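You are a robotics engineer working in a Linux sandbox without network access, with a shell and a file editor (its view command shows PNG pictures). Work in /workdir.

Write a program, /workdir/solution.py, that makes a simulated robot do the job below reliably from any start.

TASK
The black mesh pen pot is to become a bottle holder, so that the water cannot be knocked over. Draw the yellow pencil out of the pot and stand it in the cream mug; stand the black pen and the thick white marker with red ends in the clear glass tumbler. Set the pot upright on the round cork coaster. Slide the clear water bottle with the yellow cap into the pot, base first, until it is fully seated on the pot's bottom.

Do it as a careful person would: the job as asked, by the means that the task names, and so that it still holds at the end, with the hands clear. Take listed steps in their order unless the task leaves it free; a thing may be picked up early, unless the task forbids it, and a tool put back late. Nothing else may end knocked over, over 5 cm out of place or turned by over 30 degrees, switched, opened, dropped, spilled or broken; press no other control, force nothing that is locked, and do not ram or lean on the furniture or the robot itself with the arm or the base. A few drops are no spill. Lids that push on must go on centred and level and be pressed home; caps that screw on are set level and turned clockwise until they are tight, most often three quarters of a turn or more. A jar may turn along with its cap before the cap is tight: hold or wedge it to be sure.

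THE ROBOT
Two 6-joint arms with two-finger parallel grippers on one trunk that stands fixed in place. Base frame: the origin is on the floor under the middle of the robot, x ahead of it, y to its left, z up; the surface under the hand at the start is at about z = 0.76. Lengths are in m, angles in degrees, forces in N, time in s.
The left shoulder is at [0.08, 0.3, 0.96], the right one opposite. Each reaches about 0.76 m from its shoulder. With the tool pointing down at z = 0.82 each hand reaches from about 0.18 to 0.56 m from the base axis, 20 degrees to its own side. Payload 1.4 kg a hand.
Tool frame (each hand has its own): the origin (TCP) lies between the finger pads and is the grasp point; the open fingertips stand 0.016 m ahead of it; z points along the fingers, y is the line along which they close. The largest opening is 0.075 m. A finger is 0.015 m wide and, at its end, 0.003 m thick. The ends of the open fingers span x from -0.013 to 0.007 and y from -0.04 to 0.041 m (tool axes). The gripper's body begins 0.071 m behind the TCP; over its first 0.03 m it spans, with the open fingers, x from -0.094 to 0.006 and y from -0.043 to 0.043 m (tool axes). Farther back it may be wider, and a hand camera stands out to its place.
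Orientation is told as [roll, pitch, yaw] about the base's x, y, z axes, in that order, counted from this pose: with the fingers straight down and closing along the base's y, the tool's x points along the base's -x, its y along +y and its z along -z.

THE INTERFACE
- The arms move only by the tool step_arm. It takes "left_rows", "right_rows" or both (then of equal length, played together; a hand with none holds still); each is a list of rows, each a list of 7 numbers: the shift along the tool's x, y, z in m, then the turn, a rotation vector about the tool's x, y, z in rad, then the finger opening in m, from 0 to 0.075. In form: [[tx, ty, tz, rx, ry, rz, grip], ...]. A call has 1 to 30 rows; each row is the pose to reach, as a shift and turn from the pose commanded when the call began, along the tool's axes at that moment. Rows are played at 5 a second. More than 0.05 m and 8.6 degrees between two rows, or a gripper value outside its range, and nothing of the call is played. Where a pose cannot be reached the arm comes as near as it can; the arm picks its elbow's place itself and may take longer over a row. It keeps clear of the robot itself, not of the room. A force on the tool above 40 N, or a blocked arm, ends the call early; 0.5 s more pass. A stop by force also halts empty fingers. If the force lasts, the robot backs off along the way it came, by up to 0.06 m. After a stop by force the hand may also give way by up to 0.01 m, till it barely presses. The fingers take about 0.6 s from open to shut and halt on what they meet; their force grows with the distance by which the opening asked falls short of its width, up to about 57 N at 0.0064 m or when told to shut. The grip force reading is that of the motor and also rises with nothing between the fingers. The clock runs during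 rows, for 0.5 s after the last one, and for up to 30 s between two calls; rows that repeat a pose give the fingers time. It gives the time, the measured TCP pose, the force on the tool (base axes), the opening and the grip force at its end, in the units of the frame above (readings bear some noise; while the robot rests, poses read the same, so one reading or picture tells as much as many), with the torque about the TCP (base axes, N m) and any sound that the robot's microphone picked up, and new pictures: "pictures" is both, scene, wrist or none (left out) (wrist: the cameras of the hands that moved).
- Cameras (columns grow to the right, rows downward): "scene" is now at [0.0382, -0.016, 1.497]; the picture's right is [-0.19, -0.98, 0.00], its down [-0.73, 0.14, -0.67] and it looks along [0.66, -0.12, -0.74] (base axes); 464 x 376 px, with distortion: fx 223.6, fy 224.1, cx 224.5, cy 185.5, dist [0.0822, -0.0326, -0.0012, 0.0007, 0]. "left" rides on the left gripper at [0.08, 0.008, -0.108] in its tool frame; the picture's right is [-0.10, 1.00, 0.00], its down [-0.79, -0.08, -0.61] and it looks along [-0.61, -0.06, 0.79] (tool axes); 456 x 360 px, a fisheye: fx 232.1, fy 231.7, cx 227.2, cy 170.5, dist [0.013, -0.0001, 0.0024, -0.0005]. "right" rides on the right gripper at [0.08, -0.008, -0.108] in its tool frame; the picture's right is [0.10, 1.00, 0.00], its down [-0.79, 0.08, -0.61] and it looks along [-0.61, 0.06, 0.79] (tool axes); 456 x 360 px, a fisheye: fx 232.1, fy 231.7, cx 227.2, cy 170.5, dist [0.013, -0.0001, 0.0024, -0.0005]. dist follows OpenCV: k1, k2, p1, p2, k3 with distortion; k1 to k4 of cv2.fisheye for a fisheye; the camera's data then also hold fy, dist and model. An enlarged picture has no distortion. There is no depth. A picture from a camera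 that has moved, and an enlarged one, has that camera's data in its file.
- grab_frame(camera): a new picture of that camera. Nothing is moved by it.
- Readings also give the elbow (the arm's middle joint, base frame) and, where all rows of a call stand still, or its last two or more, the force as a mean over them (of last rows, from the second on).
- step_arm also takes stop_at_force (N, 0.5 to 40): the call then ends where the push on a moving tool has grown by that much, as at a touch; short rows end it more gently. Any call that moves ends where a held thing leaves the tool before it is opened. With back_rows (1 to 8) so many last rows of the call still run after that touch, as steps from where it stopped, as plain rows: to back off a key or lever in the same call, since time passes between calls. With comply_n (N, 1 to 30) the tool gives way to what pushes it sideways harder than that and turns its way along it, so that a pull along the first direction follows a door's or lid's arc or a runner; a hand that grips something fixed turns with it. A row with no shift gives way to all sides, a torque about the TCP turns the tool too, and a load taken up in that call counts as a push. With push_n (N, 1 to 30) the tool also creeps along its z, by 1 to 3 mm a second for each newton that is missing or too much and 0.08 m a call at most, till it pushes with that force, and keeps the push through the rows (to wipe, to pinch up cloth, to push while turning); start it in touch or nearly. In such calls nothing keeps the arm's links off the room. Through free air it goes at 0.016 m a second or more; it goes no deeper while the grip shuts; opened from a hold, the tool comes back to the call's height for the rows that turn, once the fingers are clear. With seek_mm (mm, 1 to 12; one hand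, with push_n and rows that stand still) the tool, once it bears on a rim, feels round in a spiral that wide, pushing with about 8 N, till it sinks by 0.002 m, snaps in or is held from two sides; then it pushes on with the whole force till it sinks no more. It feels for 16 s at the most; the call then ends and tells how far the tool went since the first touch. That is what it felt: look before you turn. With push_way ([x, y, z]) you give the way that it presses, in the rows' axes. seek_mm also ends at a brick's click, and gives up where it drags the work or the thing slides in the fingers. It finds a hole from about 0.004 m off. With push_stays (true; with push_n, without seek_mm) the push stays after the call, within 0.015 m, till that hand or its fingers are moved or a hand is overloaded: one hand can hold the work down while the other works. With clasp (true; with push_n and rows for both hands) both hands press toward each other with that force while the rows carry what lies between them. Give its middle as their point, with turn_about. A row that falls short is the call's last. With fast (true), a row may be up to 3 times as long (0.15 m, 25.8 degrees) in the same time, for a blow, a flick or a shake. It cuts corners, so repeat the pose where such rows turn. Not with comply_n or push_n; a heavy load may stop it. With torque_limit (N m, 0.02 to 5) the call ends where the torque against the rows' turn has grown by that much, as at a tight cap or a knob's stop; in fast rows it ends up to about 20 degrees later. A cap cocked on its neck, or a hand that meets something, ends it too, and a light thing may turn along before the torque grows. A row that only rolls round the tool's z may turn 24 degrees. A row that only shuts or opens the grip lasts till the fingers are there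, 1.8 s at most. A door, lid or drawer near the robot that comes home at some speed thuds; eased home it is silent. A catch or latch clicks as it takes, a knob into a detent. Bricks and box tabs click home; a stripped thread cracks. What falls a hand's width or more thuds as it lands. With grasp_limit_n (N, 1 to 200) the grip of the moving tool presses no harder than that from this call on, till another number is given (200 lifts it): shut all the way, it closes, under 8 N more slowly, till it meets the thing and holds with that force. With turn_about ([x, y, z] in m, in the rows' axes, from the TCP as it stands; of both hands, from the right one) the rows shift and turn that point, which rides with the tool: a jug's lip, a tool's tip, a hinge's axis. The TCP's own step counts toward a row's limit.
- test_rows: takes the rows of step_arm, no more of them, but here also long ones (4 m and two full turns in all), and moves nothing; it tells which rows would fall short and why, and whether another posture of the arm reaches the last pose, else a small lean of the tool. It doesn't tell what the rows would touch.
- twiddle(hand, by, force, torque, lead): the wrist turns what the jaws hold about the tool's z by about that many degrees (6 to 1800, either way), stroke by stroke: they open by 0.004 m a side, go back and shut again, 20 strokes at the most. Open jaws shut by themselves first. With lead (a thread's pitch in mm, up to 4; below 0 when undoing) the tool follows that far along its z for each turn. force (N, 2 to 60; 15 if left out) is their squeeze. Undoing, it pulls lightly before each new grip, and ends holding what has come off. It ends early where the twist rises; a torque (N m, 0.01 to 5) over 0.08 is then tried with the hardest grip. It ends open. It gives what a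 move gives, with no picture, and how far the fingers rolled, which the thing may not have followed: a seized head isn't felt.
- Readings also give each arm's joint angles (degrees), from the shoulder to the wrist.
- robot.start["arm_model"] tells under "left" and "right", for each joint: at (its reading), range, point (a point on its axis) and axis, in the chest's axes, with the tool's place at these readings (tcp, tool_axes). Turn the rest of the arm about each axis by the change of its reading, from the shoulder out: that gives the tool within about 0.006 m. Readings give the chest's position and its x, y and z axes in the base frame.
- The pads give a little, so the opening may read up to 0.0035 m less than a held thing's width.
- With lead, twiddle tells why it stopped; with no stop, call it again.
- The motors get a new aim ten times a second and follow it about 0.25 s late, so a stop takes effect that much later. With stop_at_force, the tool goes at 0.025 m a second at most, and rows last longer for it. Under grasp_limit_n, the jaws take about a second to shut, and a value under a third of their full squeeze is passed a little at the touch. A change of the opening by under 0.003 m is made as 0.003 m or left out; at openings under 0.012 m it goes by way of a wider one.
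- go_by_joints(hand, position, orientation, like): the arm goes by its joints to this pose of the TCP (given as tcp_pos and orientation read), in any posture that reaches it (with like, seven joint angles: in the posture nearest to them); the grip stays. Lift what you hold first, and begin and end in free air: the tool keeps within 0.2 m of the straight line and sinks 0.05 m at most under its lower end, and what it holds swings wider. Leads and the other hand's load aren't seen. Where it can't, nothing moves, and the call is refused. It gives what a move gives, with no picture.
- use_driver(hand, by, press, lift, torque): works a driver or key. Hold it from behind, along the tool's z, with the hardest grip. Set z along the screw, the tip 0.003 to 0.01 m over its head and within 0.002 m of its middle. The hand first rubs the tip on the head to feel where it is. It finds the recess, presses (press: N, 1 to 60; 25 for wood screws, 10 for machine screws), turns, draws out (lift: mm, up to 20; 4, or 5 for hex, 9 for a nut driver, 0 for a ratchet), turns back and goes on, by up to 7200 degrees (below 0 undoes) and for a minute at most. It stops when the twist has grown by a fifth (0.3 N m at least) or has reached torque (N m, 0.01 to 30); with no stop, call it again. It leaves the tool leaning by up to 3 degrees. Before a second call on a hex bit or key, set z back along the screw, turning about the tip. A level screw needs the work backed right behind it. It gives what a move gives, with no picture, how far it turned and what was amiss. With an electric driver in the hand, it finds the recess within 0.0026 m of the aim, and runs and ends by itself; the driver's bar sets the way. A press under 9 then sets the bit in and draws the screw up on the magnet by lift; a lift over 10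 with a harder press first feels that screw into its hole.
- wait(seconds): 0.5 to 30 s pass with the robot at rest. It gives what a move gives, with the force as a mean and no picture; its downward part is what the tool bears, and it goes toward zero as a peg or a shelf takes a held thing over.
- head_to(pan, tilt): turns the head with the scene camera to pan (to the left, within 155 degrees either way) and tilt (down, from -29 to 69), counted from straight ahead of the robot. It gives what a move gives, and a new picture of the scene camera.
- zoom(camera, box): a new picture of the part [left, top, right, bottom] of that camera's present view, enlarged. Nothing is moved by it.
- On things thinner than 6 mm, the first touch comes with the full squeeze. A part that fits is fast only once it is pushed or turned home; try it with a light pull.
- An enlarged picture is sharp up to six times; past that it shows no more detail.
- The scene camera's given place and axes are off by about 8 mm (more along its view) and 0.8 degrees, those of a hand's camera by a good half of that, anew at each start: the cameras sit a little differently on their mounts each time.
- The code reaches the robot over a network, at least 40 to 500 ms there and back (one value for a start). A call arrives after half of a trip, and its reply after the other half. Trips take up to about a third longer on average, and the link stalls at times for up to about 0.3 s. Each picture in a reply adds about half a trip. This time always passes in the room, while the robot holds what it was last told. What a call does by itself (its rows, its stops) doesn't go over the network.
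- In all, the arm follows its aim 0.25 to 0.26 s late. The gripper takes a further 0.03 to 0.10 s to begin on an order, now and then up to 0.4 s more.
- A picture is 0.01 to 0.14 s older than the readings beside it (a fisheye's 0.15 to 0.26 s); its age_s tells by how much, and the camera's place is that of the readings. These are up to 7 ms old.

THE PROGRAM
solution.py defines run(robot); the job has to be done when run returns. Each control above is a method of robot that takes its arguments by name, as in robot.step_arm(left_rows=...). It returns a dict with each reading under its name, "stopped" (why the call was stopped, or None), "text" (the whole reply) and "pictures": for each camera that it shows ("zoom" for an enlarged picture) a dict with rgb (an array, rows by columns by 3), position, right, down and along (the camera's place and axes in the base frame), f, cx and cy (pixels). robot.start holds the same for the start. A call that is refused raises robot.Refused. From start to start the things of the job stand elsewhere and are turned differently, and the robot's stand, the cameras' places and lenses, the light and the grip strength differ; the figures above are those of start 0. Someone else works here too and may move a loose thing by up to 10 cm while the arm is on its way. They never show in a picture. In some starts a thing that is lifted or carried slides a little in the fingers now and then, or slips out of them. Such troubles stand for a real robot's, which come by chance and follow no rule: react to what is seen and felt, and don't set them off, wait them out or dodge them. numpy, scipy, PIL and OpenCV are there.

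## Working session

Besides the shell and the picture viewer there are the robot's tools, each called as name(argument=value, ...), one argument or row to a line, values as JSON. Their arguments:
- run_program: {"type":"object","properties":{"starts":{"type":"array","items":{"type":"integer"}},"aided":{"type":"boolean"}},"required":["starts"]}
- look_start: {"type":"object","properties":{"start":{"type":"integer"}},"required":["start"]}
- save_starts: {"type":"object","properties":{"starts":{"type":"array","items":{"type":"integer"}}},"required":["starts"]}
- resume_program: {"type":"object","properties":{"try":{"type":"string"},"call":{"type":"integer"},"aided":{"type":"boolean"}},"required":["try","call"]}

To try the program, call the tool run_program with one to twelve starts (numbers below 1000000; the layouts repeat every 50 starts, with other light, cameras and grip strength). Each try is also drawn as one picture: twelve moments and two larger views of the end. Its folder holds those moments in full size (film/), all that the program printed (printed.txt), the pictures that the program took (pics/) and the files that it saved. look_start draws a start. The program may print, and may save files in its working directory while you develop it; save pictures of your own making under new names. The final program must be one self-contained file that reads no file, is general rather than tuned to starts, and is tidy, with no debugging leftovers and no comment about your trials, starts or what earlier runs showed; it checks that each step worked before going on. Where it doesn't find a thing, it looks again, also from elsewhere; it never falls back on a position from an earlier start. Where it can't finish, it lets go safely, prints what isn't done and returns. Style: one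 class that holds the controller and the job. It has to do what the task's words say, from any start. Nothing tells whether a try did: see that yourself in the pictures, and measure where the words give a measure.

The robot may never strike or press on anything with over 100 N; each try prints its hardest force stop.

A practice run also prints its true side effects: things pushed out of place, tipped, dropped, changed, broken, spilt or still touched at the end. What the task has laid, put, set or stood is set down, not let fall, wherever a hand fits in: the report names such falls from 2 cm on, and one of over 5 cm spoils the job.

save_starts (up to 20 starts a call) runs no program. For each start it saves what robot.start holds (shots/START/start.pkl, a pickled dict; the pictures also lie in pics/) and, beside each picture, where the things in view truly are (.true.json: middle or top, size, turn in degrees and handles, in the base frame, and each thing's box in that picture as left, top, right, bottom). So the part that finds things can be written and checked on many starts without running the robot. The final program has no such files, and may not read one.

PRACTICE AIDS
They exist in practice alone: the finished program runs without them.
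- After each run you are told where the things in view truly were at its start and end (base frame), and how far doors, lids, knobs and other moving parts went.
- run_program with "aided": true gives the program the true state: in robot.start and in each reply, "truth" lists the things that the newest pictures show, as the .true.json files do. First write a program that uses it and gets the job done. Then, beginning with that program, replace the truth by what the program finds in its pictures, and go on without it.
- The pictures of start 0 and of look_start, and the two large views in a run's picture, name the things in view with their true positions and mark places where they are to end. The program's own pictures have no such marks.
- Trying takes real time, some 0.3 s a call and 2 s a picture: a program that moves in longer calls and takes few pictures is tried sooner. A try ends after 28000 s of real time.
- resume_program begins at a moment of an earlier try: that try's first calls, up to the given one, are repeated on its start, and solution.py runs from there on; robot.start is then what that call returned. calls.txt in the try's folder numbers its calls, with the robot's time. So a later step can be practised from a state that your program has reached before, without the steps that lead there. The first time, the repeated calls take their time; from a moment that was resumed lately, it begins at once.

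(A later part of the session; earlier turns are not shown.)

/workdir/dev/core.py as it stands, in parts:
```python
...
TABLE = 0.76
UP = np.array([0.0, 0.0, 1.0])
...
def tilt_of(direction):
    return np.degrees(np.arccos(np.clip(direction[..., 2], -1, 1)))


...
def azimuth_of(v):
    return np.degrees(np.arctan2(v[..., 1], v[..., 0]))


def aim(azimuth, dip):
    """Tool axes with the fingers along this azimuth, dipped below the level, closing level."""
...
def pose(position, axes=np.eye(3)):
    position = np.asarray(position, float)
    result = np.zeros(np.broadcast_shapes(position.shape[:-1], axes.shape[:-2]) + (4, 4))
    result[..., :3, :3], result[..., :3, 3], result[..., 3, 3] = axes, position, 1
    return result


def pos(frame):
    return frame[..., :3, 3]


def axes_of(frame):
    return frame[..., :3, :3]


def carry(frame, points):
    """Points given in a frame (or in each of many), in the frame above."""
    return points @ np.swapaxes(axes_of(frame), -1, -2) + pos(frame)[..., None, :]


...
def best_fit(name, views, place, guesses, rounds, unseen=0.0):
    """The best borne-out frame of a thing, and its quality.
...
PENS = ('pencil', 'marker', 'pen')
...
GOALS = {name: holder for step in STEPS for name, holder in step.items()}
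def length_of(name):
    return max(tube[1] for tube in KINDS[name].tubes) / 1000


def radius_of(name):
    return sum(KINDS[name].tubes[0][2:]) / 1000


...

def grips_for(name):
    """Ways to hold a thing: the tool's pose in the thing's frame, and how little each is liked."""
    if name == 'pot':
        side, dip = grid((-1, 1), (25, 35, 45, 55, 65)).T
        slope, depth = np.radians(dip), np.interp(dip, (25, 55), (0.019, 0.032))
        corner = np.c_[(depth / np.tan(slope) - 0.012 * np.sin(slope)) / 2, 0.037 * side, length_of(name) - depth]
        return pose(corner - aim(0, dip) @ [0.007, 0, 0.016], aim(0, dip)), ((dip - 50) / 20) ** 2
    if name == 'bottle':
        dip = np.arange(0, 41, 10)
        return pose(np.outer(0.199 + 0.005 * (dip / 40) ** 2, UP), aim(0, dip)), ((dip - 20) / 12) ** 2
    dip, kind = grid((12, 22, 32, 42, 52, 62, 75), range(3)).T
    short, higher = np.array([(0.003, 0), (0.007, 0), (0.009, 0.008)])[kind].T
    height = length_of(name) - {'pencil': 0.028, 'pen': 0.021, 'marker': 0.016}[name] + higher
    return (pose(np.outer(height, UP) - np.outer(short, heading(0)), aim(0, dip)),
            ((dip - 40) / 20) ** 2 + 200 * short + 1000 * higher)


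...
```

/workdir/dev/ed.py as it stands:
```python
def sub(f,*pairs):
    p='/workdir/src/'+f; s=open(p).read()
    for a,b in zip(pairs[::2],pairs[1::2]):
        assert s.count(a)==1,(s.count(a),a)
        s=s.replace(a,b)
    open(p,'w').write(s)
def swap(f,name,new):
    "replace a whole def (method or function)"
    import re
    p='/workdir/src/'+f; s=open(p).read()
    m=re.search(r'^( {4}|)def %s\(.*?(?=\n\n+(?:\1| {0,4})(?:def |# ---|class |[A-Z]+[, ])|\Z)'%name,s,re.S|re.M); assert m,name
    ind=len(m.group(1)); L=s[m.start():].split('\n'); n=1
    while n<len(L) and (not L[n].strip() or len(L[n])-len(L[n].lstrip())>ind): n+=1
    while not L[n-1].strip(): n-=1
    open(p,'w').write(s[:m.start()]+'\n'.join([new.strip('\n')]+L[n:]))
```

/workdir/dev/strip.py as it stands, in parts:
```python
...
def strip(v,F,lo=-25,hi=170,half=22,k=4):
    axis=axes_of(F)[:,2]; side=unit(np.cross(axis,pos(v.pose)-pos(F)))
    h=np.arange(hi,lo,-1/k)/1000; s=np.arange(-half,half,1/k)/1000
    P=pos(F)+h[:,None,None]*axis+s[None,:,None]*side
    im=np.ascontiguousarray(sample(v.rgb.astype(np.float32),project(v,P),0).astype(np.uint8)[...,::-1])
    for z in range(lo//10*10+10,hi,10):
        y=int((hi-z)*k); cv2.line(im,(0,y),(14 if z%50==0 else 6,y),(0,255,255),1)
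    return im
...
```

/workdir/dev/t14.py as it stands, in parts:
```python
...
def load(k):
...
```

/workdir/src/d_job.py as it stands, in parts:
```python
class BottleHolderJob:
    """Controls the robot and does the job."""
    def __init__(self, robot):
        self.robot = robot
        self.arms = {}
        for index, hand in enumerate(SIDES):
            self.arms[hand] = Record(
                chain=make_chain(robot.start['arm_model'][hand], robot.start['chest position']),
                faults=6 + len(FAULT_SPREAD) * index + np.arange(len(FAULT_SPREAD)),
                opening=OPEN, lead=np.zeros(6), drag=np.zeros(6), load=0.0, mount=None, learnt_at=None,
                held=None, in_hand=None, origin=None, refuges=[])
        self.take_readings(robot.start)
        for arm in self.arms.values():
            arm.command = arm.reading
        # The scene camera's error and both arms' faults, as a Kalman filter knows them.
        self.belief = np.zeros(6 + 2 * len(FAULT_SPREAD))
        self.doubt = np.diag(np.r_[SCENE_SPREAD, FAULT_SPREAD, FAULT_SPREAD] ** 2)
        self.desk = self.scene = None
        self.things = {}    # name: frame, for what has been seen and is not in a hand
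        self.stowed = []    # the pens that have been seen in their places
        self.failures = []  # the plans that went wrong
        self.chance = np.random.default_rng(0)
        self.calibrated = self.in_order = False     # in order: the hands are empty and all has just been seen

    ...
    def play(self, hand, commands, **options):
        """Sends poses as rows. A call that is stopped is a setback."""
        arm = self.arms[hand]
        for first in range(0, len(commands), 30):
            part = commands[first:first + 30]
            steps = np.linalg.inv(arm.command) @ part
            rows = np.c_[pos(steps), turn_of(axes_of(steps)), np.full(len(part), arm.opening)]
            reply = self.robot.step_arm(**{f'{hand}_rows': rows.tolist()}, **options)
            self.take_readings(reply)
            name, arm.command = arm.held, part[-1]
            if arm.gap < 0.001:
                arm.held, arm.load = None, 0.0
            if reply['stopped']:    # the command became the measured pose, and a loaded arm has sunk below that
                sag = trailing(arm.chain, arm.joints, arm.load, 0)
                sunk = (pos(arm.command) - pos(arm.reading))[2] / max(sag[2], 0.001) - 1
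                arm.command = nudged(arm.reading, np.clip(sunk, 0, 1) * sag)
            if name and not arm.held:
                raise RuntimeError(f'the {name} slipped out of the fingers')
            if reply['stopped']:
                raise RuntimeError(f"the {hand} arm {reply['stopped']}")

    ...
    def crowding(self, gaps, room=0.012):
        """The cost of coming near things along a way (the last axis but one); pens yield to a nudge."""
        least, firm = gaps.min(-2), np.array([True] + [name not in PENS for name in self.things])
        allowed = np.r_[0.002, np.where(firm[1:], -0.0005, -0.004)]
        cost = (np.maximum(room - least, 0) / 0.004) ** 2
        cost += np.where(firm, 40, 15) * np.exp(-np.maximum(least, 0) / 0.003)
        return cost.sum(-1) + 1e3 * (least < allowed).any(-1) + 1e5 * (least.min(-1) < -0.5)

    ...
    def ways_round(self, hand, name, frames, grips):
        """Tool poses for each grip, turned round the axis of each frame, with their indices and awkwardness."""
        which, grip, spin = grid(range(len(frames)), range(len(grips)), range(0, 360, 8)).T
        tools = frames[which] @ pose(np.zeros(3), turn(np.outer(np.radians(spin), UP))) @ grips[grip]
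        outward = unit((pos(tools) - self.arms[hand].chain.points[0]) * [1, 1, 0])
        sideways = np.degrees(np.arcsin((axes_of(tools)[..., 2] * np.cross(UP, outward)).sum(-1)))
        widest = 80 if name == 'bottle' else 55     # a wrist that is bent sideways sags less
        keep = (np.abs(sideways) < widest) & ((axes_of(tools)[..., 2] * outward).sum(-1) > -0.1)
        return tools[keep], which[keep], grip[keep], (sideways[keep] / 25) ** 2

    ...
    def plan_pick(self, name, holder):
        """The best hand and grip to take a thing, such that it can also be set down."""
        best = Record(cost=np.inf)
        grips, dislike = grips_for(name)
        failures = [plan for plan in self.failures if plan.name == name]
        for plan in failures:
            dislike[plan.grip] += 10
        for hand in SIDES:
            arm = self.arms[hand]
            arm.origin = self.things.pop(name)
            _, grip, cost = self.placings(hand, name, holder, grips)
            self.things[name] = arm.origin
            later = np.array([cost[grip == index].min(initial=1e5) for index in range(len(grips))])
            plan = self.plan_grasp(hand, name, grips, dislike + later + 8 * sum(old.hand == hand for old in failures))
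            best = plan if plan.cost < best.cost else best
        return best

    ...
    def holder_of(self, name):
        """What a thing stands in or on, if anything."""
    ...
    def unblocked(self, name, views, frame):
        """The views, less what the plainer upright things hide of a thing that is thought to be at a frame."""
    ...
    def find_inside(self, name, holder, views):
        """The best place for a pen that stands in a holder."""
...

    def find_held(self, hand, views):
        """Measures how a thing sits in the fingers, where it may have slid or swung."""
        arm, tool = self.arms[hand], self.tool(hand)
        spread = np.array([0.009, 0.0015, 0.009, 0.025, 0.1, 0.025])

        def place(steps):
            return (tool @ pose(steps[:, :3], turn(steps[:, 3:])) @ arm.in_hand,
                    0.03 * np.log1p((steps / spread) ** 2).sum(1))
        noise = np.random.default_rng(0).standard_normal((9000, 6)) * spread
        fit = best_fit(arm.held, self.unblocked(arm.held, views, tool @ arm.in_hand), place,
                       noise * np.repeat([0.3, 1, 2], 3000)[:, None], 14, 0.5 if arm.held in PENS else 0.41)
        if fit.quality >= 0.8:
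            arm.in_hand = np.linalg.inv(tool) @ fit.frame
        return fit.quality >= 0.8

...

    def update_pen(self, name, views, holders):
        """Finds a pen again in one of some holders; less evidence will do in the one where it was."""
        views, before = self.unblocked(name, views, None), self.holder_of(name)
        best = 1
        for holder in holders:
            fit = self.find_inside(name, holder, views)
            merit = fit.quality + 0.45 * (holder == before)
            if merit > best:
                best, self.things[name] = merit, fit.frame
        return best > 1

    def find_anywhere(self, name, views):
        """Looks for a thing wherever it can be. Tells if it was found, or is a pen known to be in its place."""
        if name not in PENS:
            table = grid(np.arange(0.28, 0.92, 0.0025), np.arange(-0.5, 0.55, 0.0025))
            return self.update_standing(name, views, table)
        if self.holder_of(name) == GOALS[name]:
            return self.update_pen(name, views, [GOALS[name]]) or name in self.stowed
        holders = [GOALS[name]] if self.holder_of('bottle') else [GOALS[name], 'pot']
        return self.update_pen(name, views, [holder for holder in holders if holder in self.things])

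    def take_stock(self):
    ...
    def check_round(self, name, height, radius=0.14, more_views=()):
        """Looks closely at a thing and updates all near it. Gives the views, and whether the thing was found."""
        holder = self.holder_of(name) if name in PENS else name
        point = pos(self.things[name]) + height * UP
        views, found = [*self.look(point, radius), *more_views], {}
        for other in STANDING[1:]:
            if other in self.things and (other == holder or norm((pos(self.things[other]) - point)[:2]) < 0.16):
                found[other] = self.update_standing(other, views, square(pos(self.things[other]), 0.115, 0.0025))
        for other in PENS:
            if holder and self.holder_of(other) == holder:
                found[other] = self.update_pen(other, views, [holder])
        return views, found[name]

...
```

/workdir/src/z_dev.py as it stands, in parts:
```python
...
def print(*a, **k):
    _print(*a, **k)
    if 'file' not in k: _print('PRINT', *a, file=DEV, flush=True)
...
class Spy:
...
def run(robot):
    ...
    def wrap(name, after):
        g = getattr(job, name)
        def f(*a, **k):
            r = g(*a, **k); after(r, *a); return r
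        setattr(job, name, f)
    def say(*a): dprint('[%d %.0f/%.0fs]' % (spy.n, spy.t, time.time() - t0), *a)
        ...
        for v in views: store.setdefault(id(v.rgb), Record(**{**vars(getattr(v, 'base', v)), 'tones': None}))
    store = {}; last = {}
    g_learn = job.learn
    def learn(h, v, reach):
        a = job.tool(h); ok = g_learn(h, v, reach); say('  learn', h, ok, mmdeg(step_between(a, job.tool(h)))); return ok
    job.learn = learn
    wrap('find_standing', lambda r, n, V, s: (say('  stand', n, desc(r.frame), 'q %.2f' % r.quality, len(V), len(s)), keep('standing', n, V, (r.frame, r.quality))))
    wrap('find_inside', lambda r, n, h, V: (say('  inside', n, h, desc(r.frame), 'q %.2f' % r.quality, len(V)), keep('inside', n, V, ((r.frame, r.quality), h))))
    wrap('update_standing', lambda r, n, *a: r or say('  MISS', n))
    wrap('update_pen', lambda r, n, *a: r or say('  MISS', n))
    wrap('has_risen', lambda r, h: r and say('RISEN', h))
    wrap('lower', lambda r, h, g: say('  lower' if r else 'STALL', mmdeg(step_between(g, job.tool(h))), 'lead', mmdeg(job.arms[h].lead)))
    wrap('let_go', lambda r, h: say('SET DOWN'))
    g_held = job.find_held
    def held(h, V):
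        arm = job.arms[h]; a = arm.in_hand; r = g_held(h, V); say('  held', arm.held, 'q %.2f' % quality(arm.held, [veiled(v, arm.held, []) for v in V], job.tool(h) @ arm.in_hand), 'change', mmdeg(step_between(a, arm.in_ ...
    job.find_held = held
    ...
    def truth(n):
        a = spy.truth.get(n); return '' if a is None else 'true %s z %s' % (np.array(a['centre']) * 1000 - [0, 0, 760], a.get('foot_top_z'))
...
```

```bash
cd /workdir && cat src/a_geo.py; cat build.sh
```

```text
# ---------------------------------------------------------------- geometry

def norm(v):
    return np.linalg.norm(v, axis=-1)


def unit(v):
    return v / np.maximum(norm(v), 1e-12)[..., None]


def turn(vector):
    return Rotation.from_rotvec(vector).as_matrix()


def turn_of(matrix):
    return Rotation.from_matrix(matrix).as_rotvec()


def swing(a, b):
    """The least turn that takes direction a to direction b."""
    cross = np.cross(a, b)
    return turn(unit(cross) * np.arctan2(norm(cross), (a * b).sum(-1))[..., None])


def tilt_of(direction):
    return np.degrees(np.arccos(np.clip(direction[..., 2], -1, 1)))


def heading(azimuth):
    a = np.radians(azimuth)
    return np.stack([np.cos(a), np.sin(a), np.zeros_like(a)], -1)


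def azimuth_of(v):
    return np.degrees(np.arctan2(v[..., 1], v[..., 0]))


def aim(azimuth, dip):
    """Tool axes with the fingers along this azimuth, dipped below the level, closing level."""
    across = heading(np.asarray(azimuth, float) + 90)
    d = np.radians(dip)[..., None]
    along = heading(azimuth) * np.cos(d) - UP * np.sin(d)
    across, along = np.broadcast_arrays(across, along)
    return np.stack([np.cross(across, along), across, along], -1)


def pose(position, axes=np.eye(3)):
    position = np.asarray(position, float)
    result = np.zeros(np.broadcast_shapes(position.shape[:-1], axes.shape[:-2]) + (4, 4))
    result[..., :3, :3], result[..., :3, 3], result[..., 3, 3] = axes, position, 1
    return result


def pos(frame):
    return frame[..., :3, 3]


def axes_of(frame):
    return frame[..., :3, :3]


def carry(frame, points):
    """Points given in a frame (or in each of many), in the frame above."""
    return points @ np.swapaxes(axes_of(frame), -1, -2) + pos(frame)[..., None, :]


def shifted(frame, shift):
    return pose(pos(frame) + shift, axes_of(frame))


def nudged(frame, step):
    """A frame shifted by step[:3] and turned about its own origin by step[3:]."""
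    return pose(pos(frame) + step[..., :3], turn(step[..., 3:]) @ axes_of(frame))


def step_between(a, b):
    spin = turn_of(axes_of(b) @ np.swapaxes(axes_of(a), -1, -2))
    return np.concatenate([pos(b) - pos(a), spin], -1)


def glide(a, b, length, angle):
    """Poses on the straight way from a to b, at most so many m and degrees apart."""
    step = step_between(a, b)
    count = int(max(norm(step[:3]) / length, np.degrees(norm(step[3:])) / angle)) + 1
    return nudged(a, np.outer(np.arange(1, count + 1) / count, step))


def ease(a, b, pace):
    """Like glide, with a soft start and end."""
    count = int(1.3 * len(glide(a, b, pace, min(6, 250 * pace)))) + 1
    share = np.arange(1, count + 1) / count
    return nudged(a, np.outer(share - 0.1 * np.sin(2 * np.pi * share), step_between(a, b)))


def grid(*ranges):
    return np.stack(np.meshgrid(*ranges, indexing='ij'), -1).reshape(-1, len(ranges))


def square(middle, half, step):
    """Spots in a level square round a point."""
    return middle[:2] + grid(*[np.arange(-half, half + step / 2, step)] * 2)


def best_of(score, samples, rounds=10, count=400):
    """The maximum of a rough function, by the cross-entropy method, and its value."""
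    rng = np.random.default_rng(0)
    values = score(samples)
    for _ in range(rounds):
        order = np.argsort(-values)[:30]
        elite = samples[order]
        centres = elite[rng.integers(10, size=count)]
        fresh = centres + 0.8 * rng.standard_normal((count, 30)) @ (elite - elite.mean(0)) / 30 ** 0.5
        samples, values = np.vstack([elite, fresh]), np.r_[values[order], score(fresh)]
    return samples[values.argmax()], values.max()


# ---------------------------------------------------------------- kinematics

def make_chain(model, chest):
    return Record(rest=np.radians(model['at'])[JOINTS], limits=np.radians(model['range'])[JOINTS],
                  points=np.array(model['point'])[JOINTS] + chest,
                  axes=unit(np.array(model['axis'])[JOINTS]),
                  tool=pose(np.add(model['tcp'], chest),
                            Rotation.from_matrix(np.transpose(model['tool_axes'])).as_matrix()))


def forward(chain, joints):
    """The tool's pose, and a point and the direction of each joint's axis."""
    frame, points, axes = np.eye(4), [], []
    for i, (point, axis) in enumerate(zip(chain.points, chain.axes)):
        spin = turn((joints[..., i, None] - chain.rest[i]) * axis)
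        frame = frame @ pose(point - spin @ point, spin)
        points.append(axes_of(frame) @ point + pos(frame))
        axes.append(axes_of(frame) @ axis)
    return frame @ chain.tool, np.stack(points, -2), np.stack(axes, -2)


def inverse(chain, tools, start=None):
    """Joint angles for many tool poses, and by how much each is missed (m)."""
    joints = np.tile(chain.rest, (len(tools), 1)) if start is None else start.copy()
    if start is None:
        joints[:, 0] = np.radians(azimuth_of(pos(tools) - 0.15 * axes_of(tools)[..., 2] - chain.points[0]))
    miss = np.ones(len(tools))
    for _ in range(16):
        busy = np.flatnonzero(miss > 1e-4)
        if not len(busy):
            break
        reached, points, axes = forward(chain, joints[busy])
        error = step_between(reached, tools[busy]) * [1, 1, 1, 0.2, 0.2, 0.2]
        effect = np.concatenate([np.cross(axes, pos(reached)[:, None] - points), 0.2 * axes], -1)
        step = np.linalg.solve(effect @ effect.transpose(0, 2, 1) + 1e-4 * np.eye(6),
                               effect @ error[..., None])[..., 0]
        step *= np.minimum(1, 0.5 / np.maximum(np.abs(step).max(1, keepdims=True), 1e-9))
        joints[busy] = np.clip(joints[busy] + step, *(chain.limits + [0.04, -0.04]).T)
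        miss[busy] = norm(error)
    return joints, miss


def trailing(chain, joints, load, drag):
    """The step by which the command has to lead the tool, for a load (N) and the joints' ways (-1 to 1)."""
    tool, points, axes = forward(chain, joints)
    torque = load * (axes * np.cross(pos(tool)[..., None, :] - points, UP)).sum(-1)
    return step_between(tool, forward(chain, joints + GIVE * torque + DRAG * drag)[0])


def fault_effects(chain, joints, load):
    """How each fault of an arm (see FAULT_SPREAD) shifts and turns the true tool away from its reading."""
    tool, points, axes = forward(chain, joints)
    tcp = pos(tool)[..., None, :]
    world = np.broadcast_to(np.eye(3), axes_of(tool).shape)

    def about(axis, point):
        return np.concatenate([np.cross(axis, tcp - point), axis], -1)

    def along(shift):
        return np.concatenate([shift, np.zeros_like(shift)], -1)
    moment = HAND_WEIGHT * (carry(tool, HAND_MIDDLE) - points) + load * (tcp - points)
    torque = (axes * np.cross(UP, moment)).sum(-1, keepdims=True)
    return np.concatenate([along(world), about(world, tcp),
                           about(axes, points), about(axes, points) * torque,
                           along(world), about(world, points[..., :1, :]),
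                           about(np.swapaxes(axes_of(tool), -1, -2), tcp),
                           along(np.diff(points[..., 1:4, :], axis=-2))], -2)


# ---------------------------------------------------------------- shapes

def hand_parts(opening):
    """The gripper's convex parts, each as spheres (x, y, z, radius) in the tool frame."""
    finger = np.array([(x, opening * 500 + thick / 2, z, thick / 2) for z, thick, count in FINGER_SLICES
                       for x in np.linspace(7 - thick / 2, z - 21 + 0.7 * thick, count)])
    plate = [(x, y, -83, 12) for x in np.linspace(-5, -83, 5) for y in np.linspace(-1, 1, 5) * max(36, opening * 500 + 20)]
    body = [(-44, 0, -120, 36), (-44, 0, -155, 36), (-44, 0, -190, 40), (-105, 0, -190, 44), (-44, 0, -240, 56)]
    camera = [(20, 0, -110, 12), (42, 0, -114, 12), (64, 0, -118, 12), (86, 6, -119, 22), (86, -6, -119, 22)]
    return [np.array(part) / 1000 for part in (finger, finger * [1, -1, 1, 1], plate, body, camera)]


def arm_parts(chain, joints, tools, opening):
    """The parts of gripper and arm as spheres in the base frame."""
    def spheres(centres, radii):
        return np.concatenate([centres, np.broadcast_to(radii, centres.shape[:-1] + (1,))], -1)
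    points = forward(chain, joints)[1]
    return ([spheres(carry(tools, part[:, :3]), part[:, 3:]) for part in hand_parts(opening)]
            + [spheres(np.linspace(points[..., i, :], points[..., i + 1, :], 6, axis=-2), 0.05) for i in (1, 2)])


def thing_spheres(kind):
    """Spheres that outline a thing in its own frame."""
    spheres = []
    for low, high, radius, half in kind.tubes:
        size = min(half, 6)
        around = [0] if radius + half < 10 else range(0, 360, 30)
        for height, angle in grid(np.linspace(low + size, high - size, int((high - low) / 14) + 2), around):
            spheres.append((*((radius + half - size) * heading(angle) * (len(around) > 1) + height * UP),
                            size if len(around) > 1 else half))
    return np.array(spheres) / 1000


def thing_gap(kind, frame, spheres):
    """The least distance from sets of spheres to a thing."""
    local = (spheres[..., :3] - pos(frame)) @ axes_of(frame)
    out, height, gap = np.hypot(local[..., 0], local[..., 1]), local[..., 2], np.inf
    for low, high, radius, half in np.array(kind.tubes) / 1000:
        radial, axial = np.abs(out - radius) - half, np.maximum(low - height, height - high)
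        outside = np.hypot(np.maximum(radial, 0), np.maximum(axial, 0))
        gap = np.minimum(gap, outside + np.minimum(np.maximum(radial, axial), 0) - spheres[..., 3])
    return gap.min(-1)


def upright(foot, axis=UP):
    """The frame of a round thing."""
    return pose(foot, swing(UP, np.asarray(axis)))
#!/bin/bash
cd /workdir
cat src/0_head.py src/a_geo.py src/b_cam.py src/c_find.py src/d_job.py > dev/core.py
if [ "$1" = final ]; then cp dev/core.py solution.py; else cat dev/core.py src/z_dev.py > solution.py; fi
python3 -c "import ast;ast.parse(open('solution.py').read())"; wc -l dev/core.py
if [ -n "$2" ]; then sed -i "s/^RESUME = None/RESUME = ('$1', $2)/" solution.py; fi
```

```bash
cd /workdir && python3 - <<'E'
import glob,re,collections,os
R=collections.defaultdict(list)
for d in sorted(glob.glob('runs/0*_start*')):
    run,s=re.match(r'runs/(\d+)_start(\d+)',d).groups()
    if int(run)<12 or not os.path.exists(d+'/dev.txt'): continue
    t=open(d+'/dev.txt').read(); n=t.count('LIFTED')
    ev=re.findall(r'the (\w+) slipped',t)
    sl=[m[0]+str([round(float(x)) for x in m[1].split()[:3]]) for m in re.findall(r'held (\w+) q \S+ change \[(.*?)\]',t) if m[0] in('pot','bottle') and max(abs(float(x)) for x in m[1].split()[:3])>11]
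    mv=re.findall(r'TRUE move (mug|tumbler|coaster|bottle|pot) (\[.*?\])',t)
    mv=[m for m in mv if max(abs(float(x)) for x in m[1].strip('[]').split())>25]
    R[int(s)].append('%s(%d)'%(run,n)+''.join(' OUT-'+e for e in ev)+''.join(' mv-'+m[0] for m in mv[:2])+''.join(' sl-'+x for x in sl[:1]))
print(len(R),sum(map(len,R.values())))
for s in sorted(R):
    if any(' ' in x for x in R[s]): print(s,R[s])
E
sed -n '/PICK pot/,/STOCK/p' runs/020_start16/dev.txt | cut -c1-150 | head -30
```

```text
71 83
0 ['012(0)', '014(4) OUT-bottle']
5 ['014(3) OUT-pot']
9 ['020(5) sl-bottle[-12, -1, 3]']
12 ['020(5) sl-bottle[-13, 0, -6]']
13 ['020(3) mv-pot mv-pot', '021(5)']
15 ['020(5) mv-bottle mv-bottle']
16 ['020(6) OUT-pot sl-pot[-12, 0, 4]']
17 ['020(5) sl-bottle[-14, -3, -6]']
19 ['022(5) mv-mug']
21 ['022(6) sl-pot[-11, 2, 7]', '029(5) sl-bottle[-1, -1, -17]']
22 ['022(5) OUT-marker']
27 ['022(5)', '023(1) mv-pot mv-coaster sl-bottle[3, 14, -18]', '027(1)', '028(4) mv-pot']
30 ['029(5) sl-pot[-14, -1, 13]']
51 ['030(5) mv-mug']
54 ['030(5) sl-pot[-19, 3, 26]']
59 ['033(5) sl-pot[-8, -1, 11]']
64 ['033(5) sl-bottle[1, -14, 0]']
71 ['030(5) sl-bottle[0, 1, 12]', '031(1)', '032(1)']
83 ['034(5) mv-mug']
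[178 271/650s] PICK pot right
[180 284/655s]  fingers right 0.03 gap 0.03
[182 290/660s]   settle [-0.2 -0.6 -1.9 -0.2  0.3 -0.1] lead [ 2.  -0.2  2.6  0.3 -0.4  0. ]
[183 290/664s]   learn left True [ 0.  -0.2 -0.2 -0.   0.  -0. ]
[185 290/671s]   learn right True [ 1.6  4.5 -2.2 -0.  -0.1  0.2]
[187 290/676s]   stand pot [447.  -33.4   0. ] tilt 0 q 1.56 3 8649
[187 290/676s]   stand tumbler [560.    9.6   0. ] tilt 0 q 4.13 3 8649
[187 290/677s]  plan pot right cost 1.0 [469.4 -63.1 846.6] az 32 dip 45
[191 299/683s]   settle [-0.5 -0.5 -2.2  0.  -0.1 -0.1] lead [ 1.7  1.2  2.   0.5 -0.4  0.1]
[192 301/687s]   settle [-0.5 -0.5  0.7  0.1  0.1  0.1] lead [ 1.7  1.2  2.   0.5 -0.4  0.1]
[193 304/690s]  fingers right 0.0 gap 0.0061
[194 305/694s]   settle [ 1.  -0.  -1.2  0.1 -0.4 -0.1] lead [ 1.7  1.2  2.   0.5 -0.4  0.1]
[194 305/694s] LIFTED gap 0.0061
[195 307/698s]  plan place ('right', 'coaster') [ 657.3 -159.3  854.8] az 32 dip 44
   TEXT 196 t: 311.9 right joints allow a turn about the tool's z of: [140.0, -100.0] stopped in row 15 (right hand): the held thing left the tool; th
PRINT Setback: the pot slipped out of the fingers.
[204 318/731s]   stand stand [808.8 -19.    0. ] tilt 0 q 2.08 1 107520
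[204 318/732s]   stand bottle [ 473.4 -339.4    0. ] tilt 0 q 1.92 1 107520
[204 318/733s]   stand mug [505.8 239.6   0. ] tilt 0 q 1.82 1 107520
[204 318/733s]   stand pot [ 565.5 -106.3    0. ] tilt 0 q 1.77 1 107520
[204 318/734s]   stand coaster [750.4 245.4   0. ] tilt 0 q 0.87 1 107520
[204 318/734s]   stand coaster [ 635.3 -133.1    0. ] tilt 0 q 0.91 1 49
[204 318/734s]   stand tumbler [560.4   9.2   0. ] tilt 0 q 3.61 1 107520
[205 318/741s]   learn left True [ 0.2  1.1  0.3 -0.  -0.1  0.2]
[207 318/749s]   learn right True [-0.1 -0.9  0.7 -0.   0.1 -0.1]
[208 318/752s]   inside pencil pot [561.3 -98.    3.2] tilt 14 q 0.25 3
[208 318/752s]   inside pencil mug [509.  268.    9.2] tilt 35 q 2.17 3
[208 318/752s]   inside marker pot [ 553.4 -129.7    2.2] tilt 14 q 0.25 3
[208 318/753s]   inside marker tumbler [551.7  10.9  14.5] tilt 14 q 2.06 3
[208 318/753s]   inside pen pot [592.3 -90.6   2.5] tilt 26 q 0.26 3
```

```bash
cd /workdir && cp -r src src_before_lying && python3 - <<'E'
import sys; sys.path.insert(0,'dev')
from ed import *
sub('d_job.py',
'''        self.stowed = []    # the pens that have been seen in their places
''','''        self.stowed = []    # the pens that have been seen in their places
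        self.last_held = {}     # name: where it last was in a hand
''',
'''            if arm.gap < 0.001:
                arm.held, arm.load = None, 0.0
''','''            self.last_held[name] = pos(arm.reading)
            if arm.gap < 0.001:
                arm.held, arm.load = None, 0.0
''',
'''        allowed = np.r_[0.002, np.where(firm[1:], -0.0005, -0.004)]
''','''        allowed = np.where(firm, -0.0005, -0.004)
''',
'''        keep = (np.abs(sideways) < widest) & ((axes_of(tools)[..., 2] * outward).sum(-1) > -0.1)
''','''        lying = tilt_of(axes_of(frames)[which, :, 2]) > 60
        keep = (np.abs(sideways) < widest) & (lying | ((axes_of(tools)[..., 2] * outward).sum(-1) > -0.1))
''',
'''        grips, dislike = grips_for(name)
''','''        grips, dislike = grips_for(name, lying=not self.holder_of(name))
''',
'''    def find_held(self''','''    def find_lying(self, name, views):
        """The best place for a pen that lies on the table, near where it was last held."""
        middle = self.last_held[name] * [1, 1, 0] + (TABLE + radius_of(name)) * UP

        def place(guesses):
            axes = aim(guesses[:, 2], 0)
            return pose(middle + guesses * [1, 1, 0] - length_of(name) / 2 * axes[..., 2], axes), 0
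        guesses = np.random.default_rng(0).uniform(-1, 1, (150000, 3)) * [0.22, 0.22, 180]
        return best_fit(name, views, place, guesses, 16)

    def find_held(self''',
'''        point = pos(self.things[name]) + height * UP
''','''        point = carry(self.things[name], height * UP)[0]
''',
'''            if holder and self.holder_of(other) == holder:
''','''            if other == name or holder and self.holder_of(other) == holder:
''')
swap('d_job.py','update_pen','''    def update_pen(self, name, views, holders):
        """Finds a pen again in one of some holders (None: on the table); less evidence will do where it was."""
        views, best = self.unblocked(name, views, None), 1
        before = [self.holder_of(name)] if name in self.things else []
        for holder in holders:
            fit = self.find_inside(name, holder, views) if holder else self.find_lying(name, views)
            merit = fit.quality + 0.45 * (holder in before)
            if merit > best:
                best, self.things[name] = merit, fit.frame
        return best > 1
''')
sub('d_job.py','''        return self.update_pen(name, views, [holder for holder in holders if holder in self.things])
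''','''        holders = [holder for holder in holders if holder in self.things]
        return self.update_pen(name, views, holders + [None] * (name in self.last_held))
''')
sub('c_find.py','''def grips_for(name):''','''def grips_for(name, lying):''',
'''    height = length_of(name) - {''','''    if lying:   # the fingertips go down to the table
        short = carry(pose([0, 0, 0], aim(0, dip)), np.array([[-0.005, 0, 0.0163]]))[:, 0, 0] - radius_of(name)
    height = length_of(name) - {''')
sub('z_dev.py','''    wrap('update_standing',''','''    wrap('find_lying', lambda r, n, V: (say('  lying', n, (r.frame @ [0, 0, length_of(n) / 2, 1])[:3] * 1000, 'az %.0f' % azimuth_of(axes_of(r.frame)[:, 2]), 'q %.2f' % r.quality, len(V), {k: spy.truth.get(n, {}).get(k) for k in ('centre', 'yaw', 'tilt')}), keep('inside', n, V, ((r.frame, r.quality), None))))
    wrap('update_standing',''')
E
./build.sh; sed -n '/def depth_in/,/def way_out/p' src/d_job.py; cat > dev/t70.py <<'E'
import sys,pickle,glob,time; sys.path.insert(0,'dev')
from core import *
np.set_printoptions(precision=1,suppress=True,linewidth=200)
print(grips_for('pencil',True)[0][::3,:3,3]*1000)
for r in sorted(glob.glob(sys.argv[1])):
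    L=pickle.load(open(r+'/log.pkl','rb'))
    e=[e for e in L['log'] if e.tag=='inside'][-1]
    job=BottleHolderJob.__new__(BottleHolderJob); job.things=dict(e.things); V=[L['views'][i] for i in e.views]; out=[]
    t=time.time()
    for n in PENS:
        job.last_held={n:pos(job.things[GOALS[n]])}
        f=job.find_lying(n,job.unblocked(n,V,None)); out.append('%s %.2f %s'%(n,f.quality,(f.frame@[0,0,0.07,1])[:2]*1000))
    print(r[5:],*out,'%.0fs'%(time.time()-t),flush=True)
E
(python3 dev/t70.py 'runs/034_start[67]*' > /tmp/a.txt 2>&1 &  python3 dev/t70.py 'runs/034_start8*' > /tmp/b.txt 2>&1; wait); cat /tmp/a.txt; tail -5 /tmp/b.txt
```

```text
1561 dev/core.py
    def depth_in(self, holder):
        """How far a thing has to rise to be well clear of what it stands in."""
        return 0.03 if holder not in HOLDERS else length_of(holder) - floor_of(holder) + 0.024

    def way_out(self, name):
[[-13.    0.  144. ]
 [-13.    0.  144. ]
 [-12.5   0.  144. ]
 [-11.5   0.  144. ]
 [-10.    0.  144. ]
 [ -8.1   0.  144. ]
 [ -5.    0.  144. ]]
034_start61 pencil 0.99 [645.  108.6] marker 0.49 [849.2 222.7] pen 2.23 [705.7 243.1] 6s
034_start72 pencil 1.11 [601.4 317.7] marker 0.71 [700.6 154.7] pen 1.47 [706.2 330.5] 6s
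034_start73 pencil 0.48 [787.2 260.9] marker 0.63 [708.8 322.3] pen 1.78 [707.7 270.8] 6s
034_start74 pencil 0.81 [622.9  89.6] marker 0.81 [733.7 142.2] pen 1.55 [710.9 241.4] 6s
034_start75 pencil 0.93 [520.6 248. ] marker 0.63 [706.2 305. ] pen 1.60 [701.6 269.2] 6s
034_start76 pencil 0.77 [554.6 188.6] marker 0.46 [361.4  37.8] pen 2.20 [663.  247.9] 6s
034_start79 pencil 0.72 [582.5 279.5] marker 0.73 [685.1 115.8] pen 0.69 [443.1 -76.8] 6s
034_start80 pencil 0.84 [589.3 217.2] marker 0.59 [667.1 -52.1] pen 1.62 [704.1 212.8] 6s
034_start81 pencil 0.85 [674.  205.7] marker 0.42 [456.7 -88.3] pen 1.80 [756.8 223.1] 6s
034_start82 pencil 0.57 [634.6 362. ] marker 0.64 [850.7 214.3] pen 1.88 [765.  239.8] 6s
034_start83 pencil 0.98 [619.2 265.1] marker 0.57 [701.4 278.6] pen 1.91 [707.  291.7] 6s
034_start84 pencil 0.98 [507.1 152.6] marker 0.61 [624.  180.8] pen 1.57 [722.4 441.6] 6s
```

```bash
cd /workdir && ls && wc -l src/*.py && diff -r src src_before_lying
```

```text
build.sh
dev
mont.py
pics
runs
shots
solution.py
src
src_before_lying
start0
view
   42 src/0_head.py
  234 src/a_geo.py
  256 src/b_cam.py
  205 src/c_find.py
  824 src/d_job.py
  106 src/z_dev.py
 1667 total
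diff -r src/c_find.py src_before_lying/c_find.py
189c189
< def grips_for(name, lying):
---
> def grips_for(name):
201,202d200
<     if lying:   # the fingertips go down to the table
<         short = carry(pose([0, 0, 0], aim(0, dip)), np.array([[-0.005, 0, 0.0163]]))[:, 0, 0] - radius_of(name)
diff -r src/d_job.py src_before_lying/d_job.py
24d23
<         self.last_held = {}     # name: where it last was in a hand
67d65
<             self.last_held[name] = pos(arm.reading)
164c162
<         allowed = np.where(firm, -0.0005, -0.004)
---
>         allowed = np.r_[0.002, np.where(firm[1:], -0.0005, -0.004)]
217,218c215
<         lying = tilt_of(axes_of(frames)[which, :, 2]) > 60
<         keep = (np.abs(sideways) < widest) & (lying | ((axes_of(tools)[..., 2] * outward).sum(-1) > -0.1))
---
>         keep = (np.abs(sideways) < widest) & ((axes_of(tools)[..., 2] * outward).sum(-1) > -0.1)
280c277
<         grips, dislike = grips_for(name, lying=not self.holder_of(name))
---
>         grips, dislike = grips_for(name)
470,479d466
<     def find_lying(self, name, views):
<         """The best place for a pen that lies on the table, near where it was last held."""
<         middle = self.last_held[name] * [1, 1, 0] + (TABLE + radius_of(name)) * UP
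< 
<         def place(guesses):
<             axes = aim(guesses[:, 2], 0)
<             return pose(middle + guesses * [1, 1, 0] - length_of(name) / 2 * axes[..., 2], axes), 0
<         guesses = np.random.default_rng(0).uniform(-1, 1, (150000, 3)) * [0.22, 0.22, 180]
<         return best_fit(name, views, place, guesses, 16)
< 
527,529c514,516
<         """Finds a pen again in one of some holders (None: on the table); less evidence will do where it was."""
<         views, best = self.unblocked(name, views, None), 1
<         before = [self.holder_of(name)] if name in self.things else []
---
>         """Finds a pen again in one of some holders; less evidence will do in the one where it was."""
>         views, before = self.unblocked(name, views, None), self.holder_of(name)
>         best = 1
531,532c518,519
<             fit = self.find_inside(name, holder, views) if holder else self.find_lying(name, views)
<             merit = fit.quality + 0.45 * (holder in before)
---
>             fit = self.find_inside(name, holder, views)
>             merit = fit.quality + 0.45 * (holder == before)
545,546c532
<         holders = [holder for holder in holders if holder in self.things]
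<         return self.update_pen(name, views, holders + [None] * (name in self.last_held))
---
>         return self.update_pen(name, views, [holder for holder in holders if holder in self.things])
579c565
<         point = carry(self.things[name], height * UP)[0]
---
>         point = pos(self.things[name]) + height * UP
585c571
<             if other == name or holder and self.holder_of(other) == holder:
---
>             if holder and self.holder_of(other) == holder:
diff -r src/z_dev.py src_before_lying/z_dev.py
63d62
<     wrap('find_lying', lambda r, n, V: (say('  lying', n, (r.frame @ [0, 0, length_of(n) / 2, 1])[:3] * 1000, 'az %.0f' % azimuth_of(axes_of(r.frame)[:, 2]), 'q %.2f' % r.quality, len(V), {k: spy.truth.get(n, {}).get(k) for k in ('centre', 'yaw', 'tilt')}), keep('inside', n, V, ((r.frame, r.quality), None))))
```

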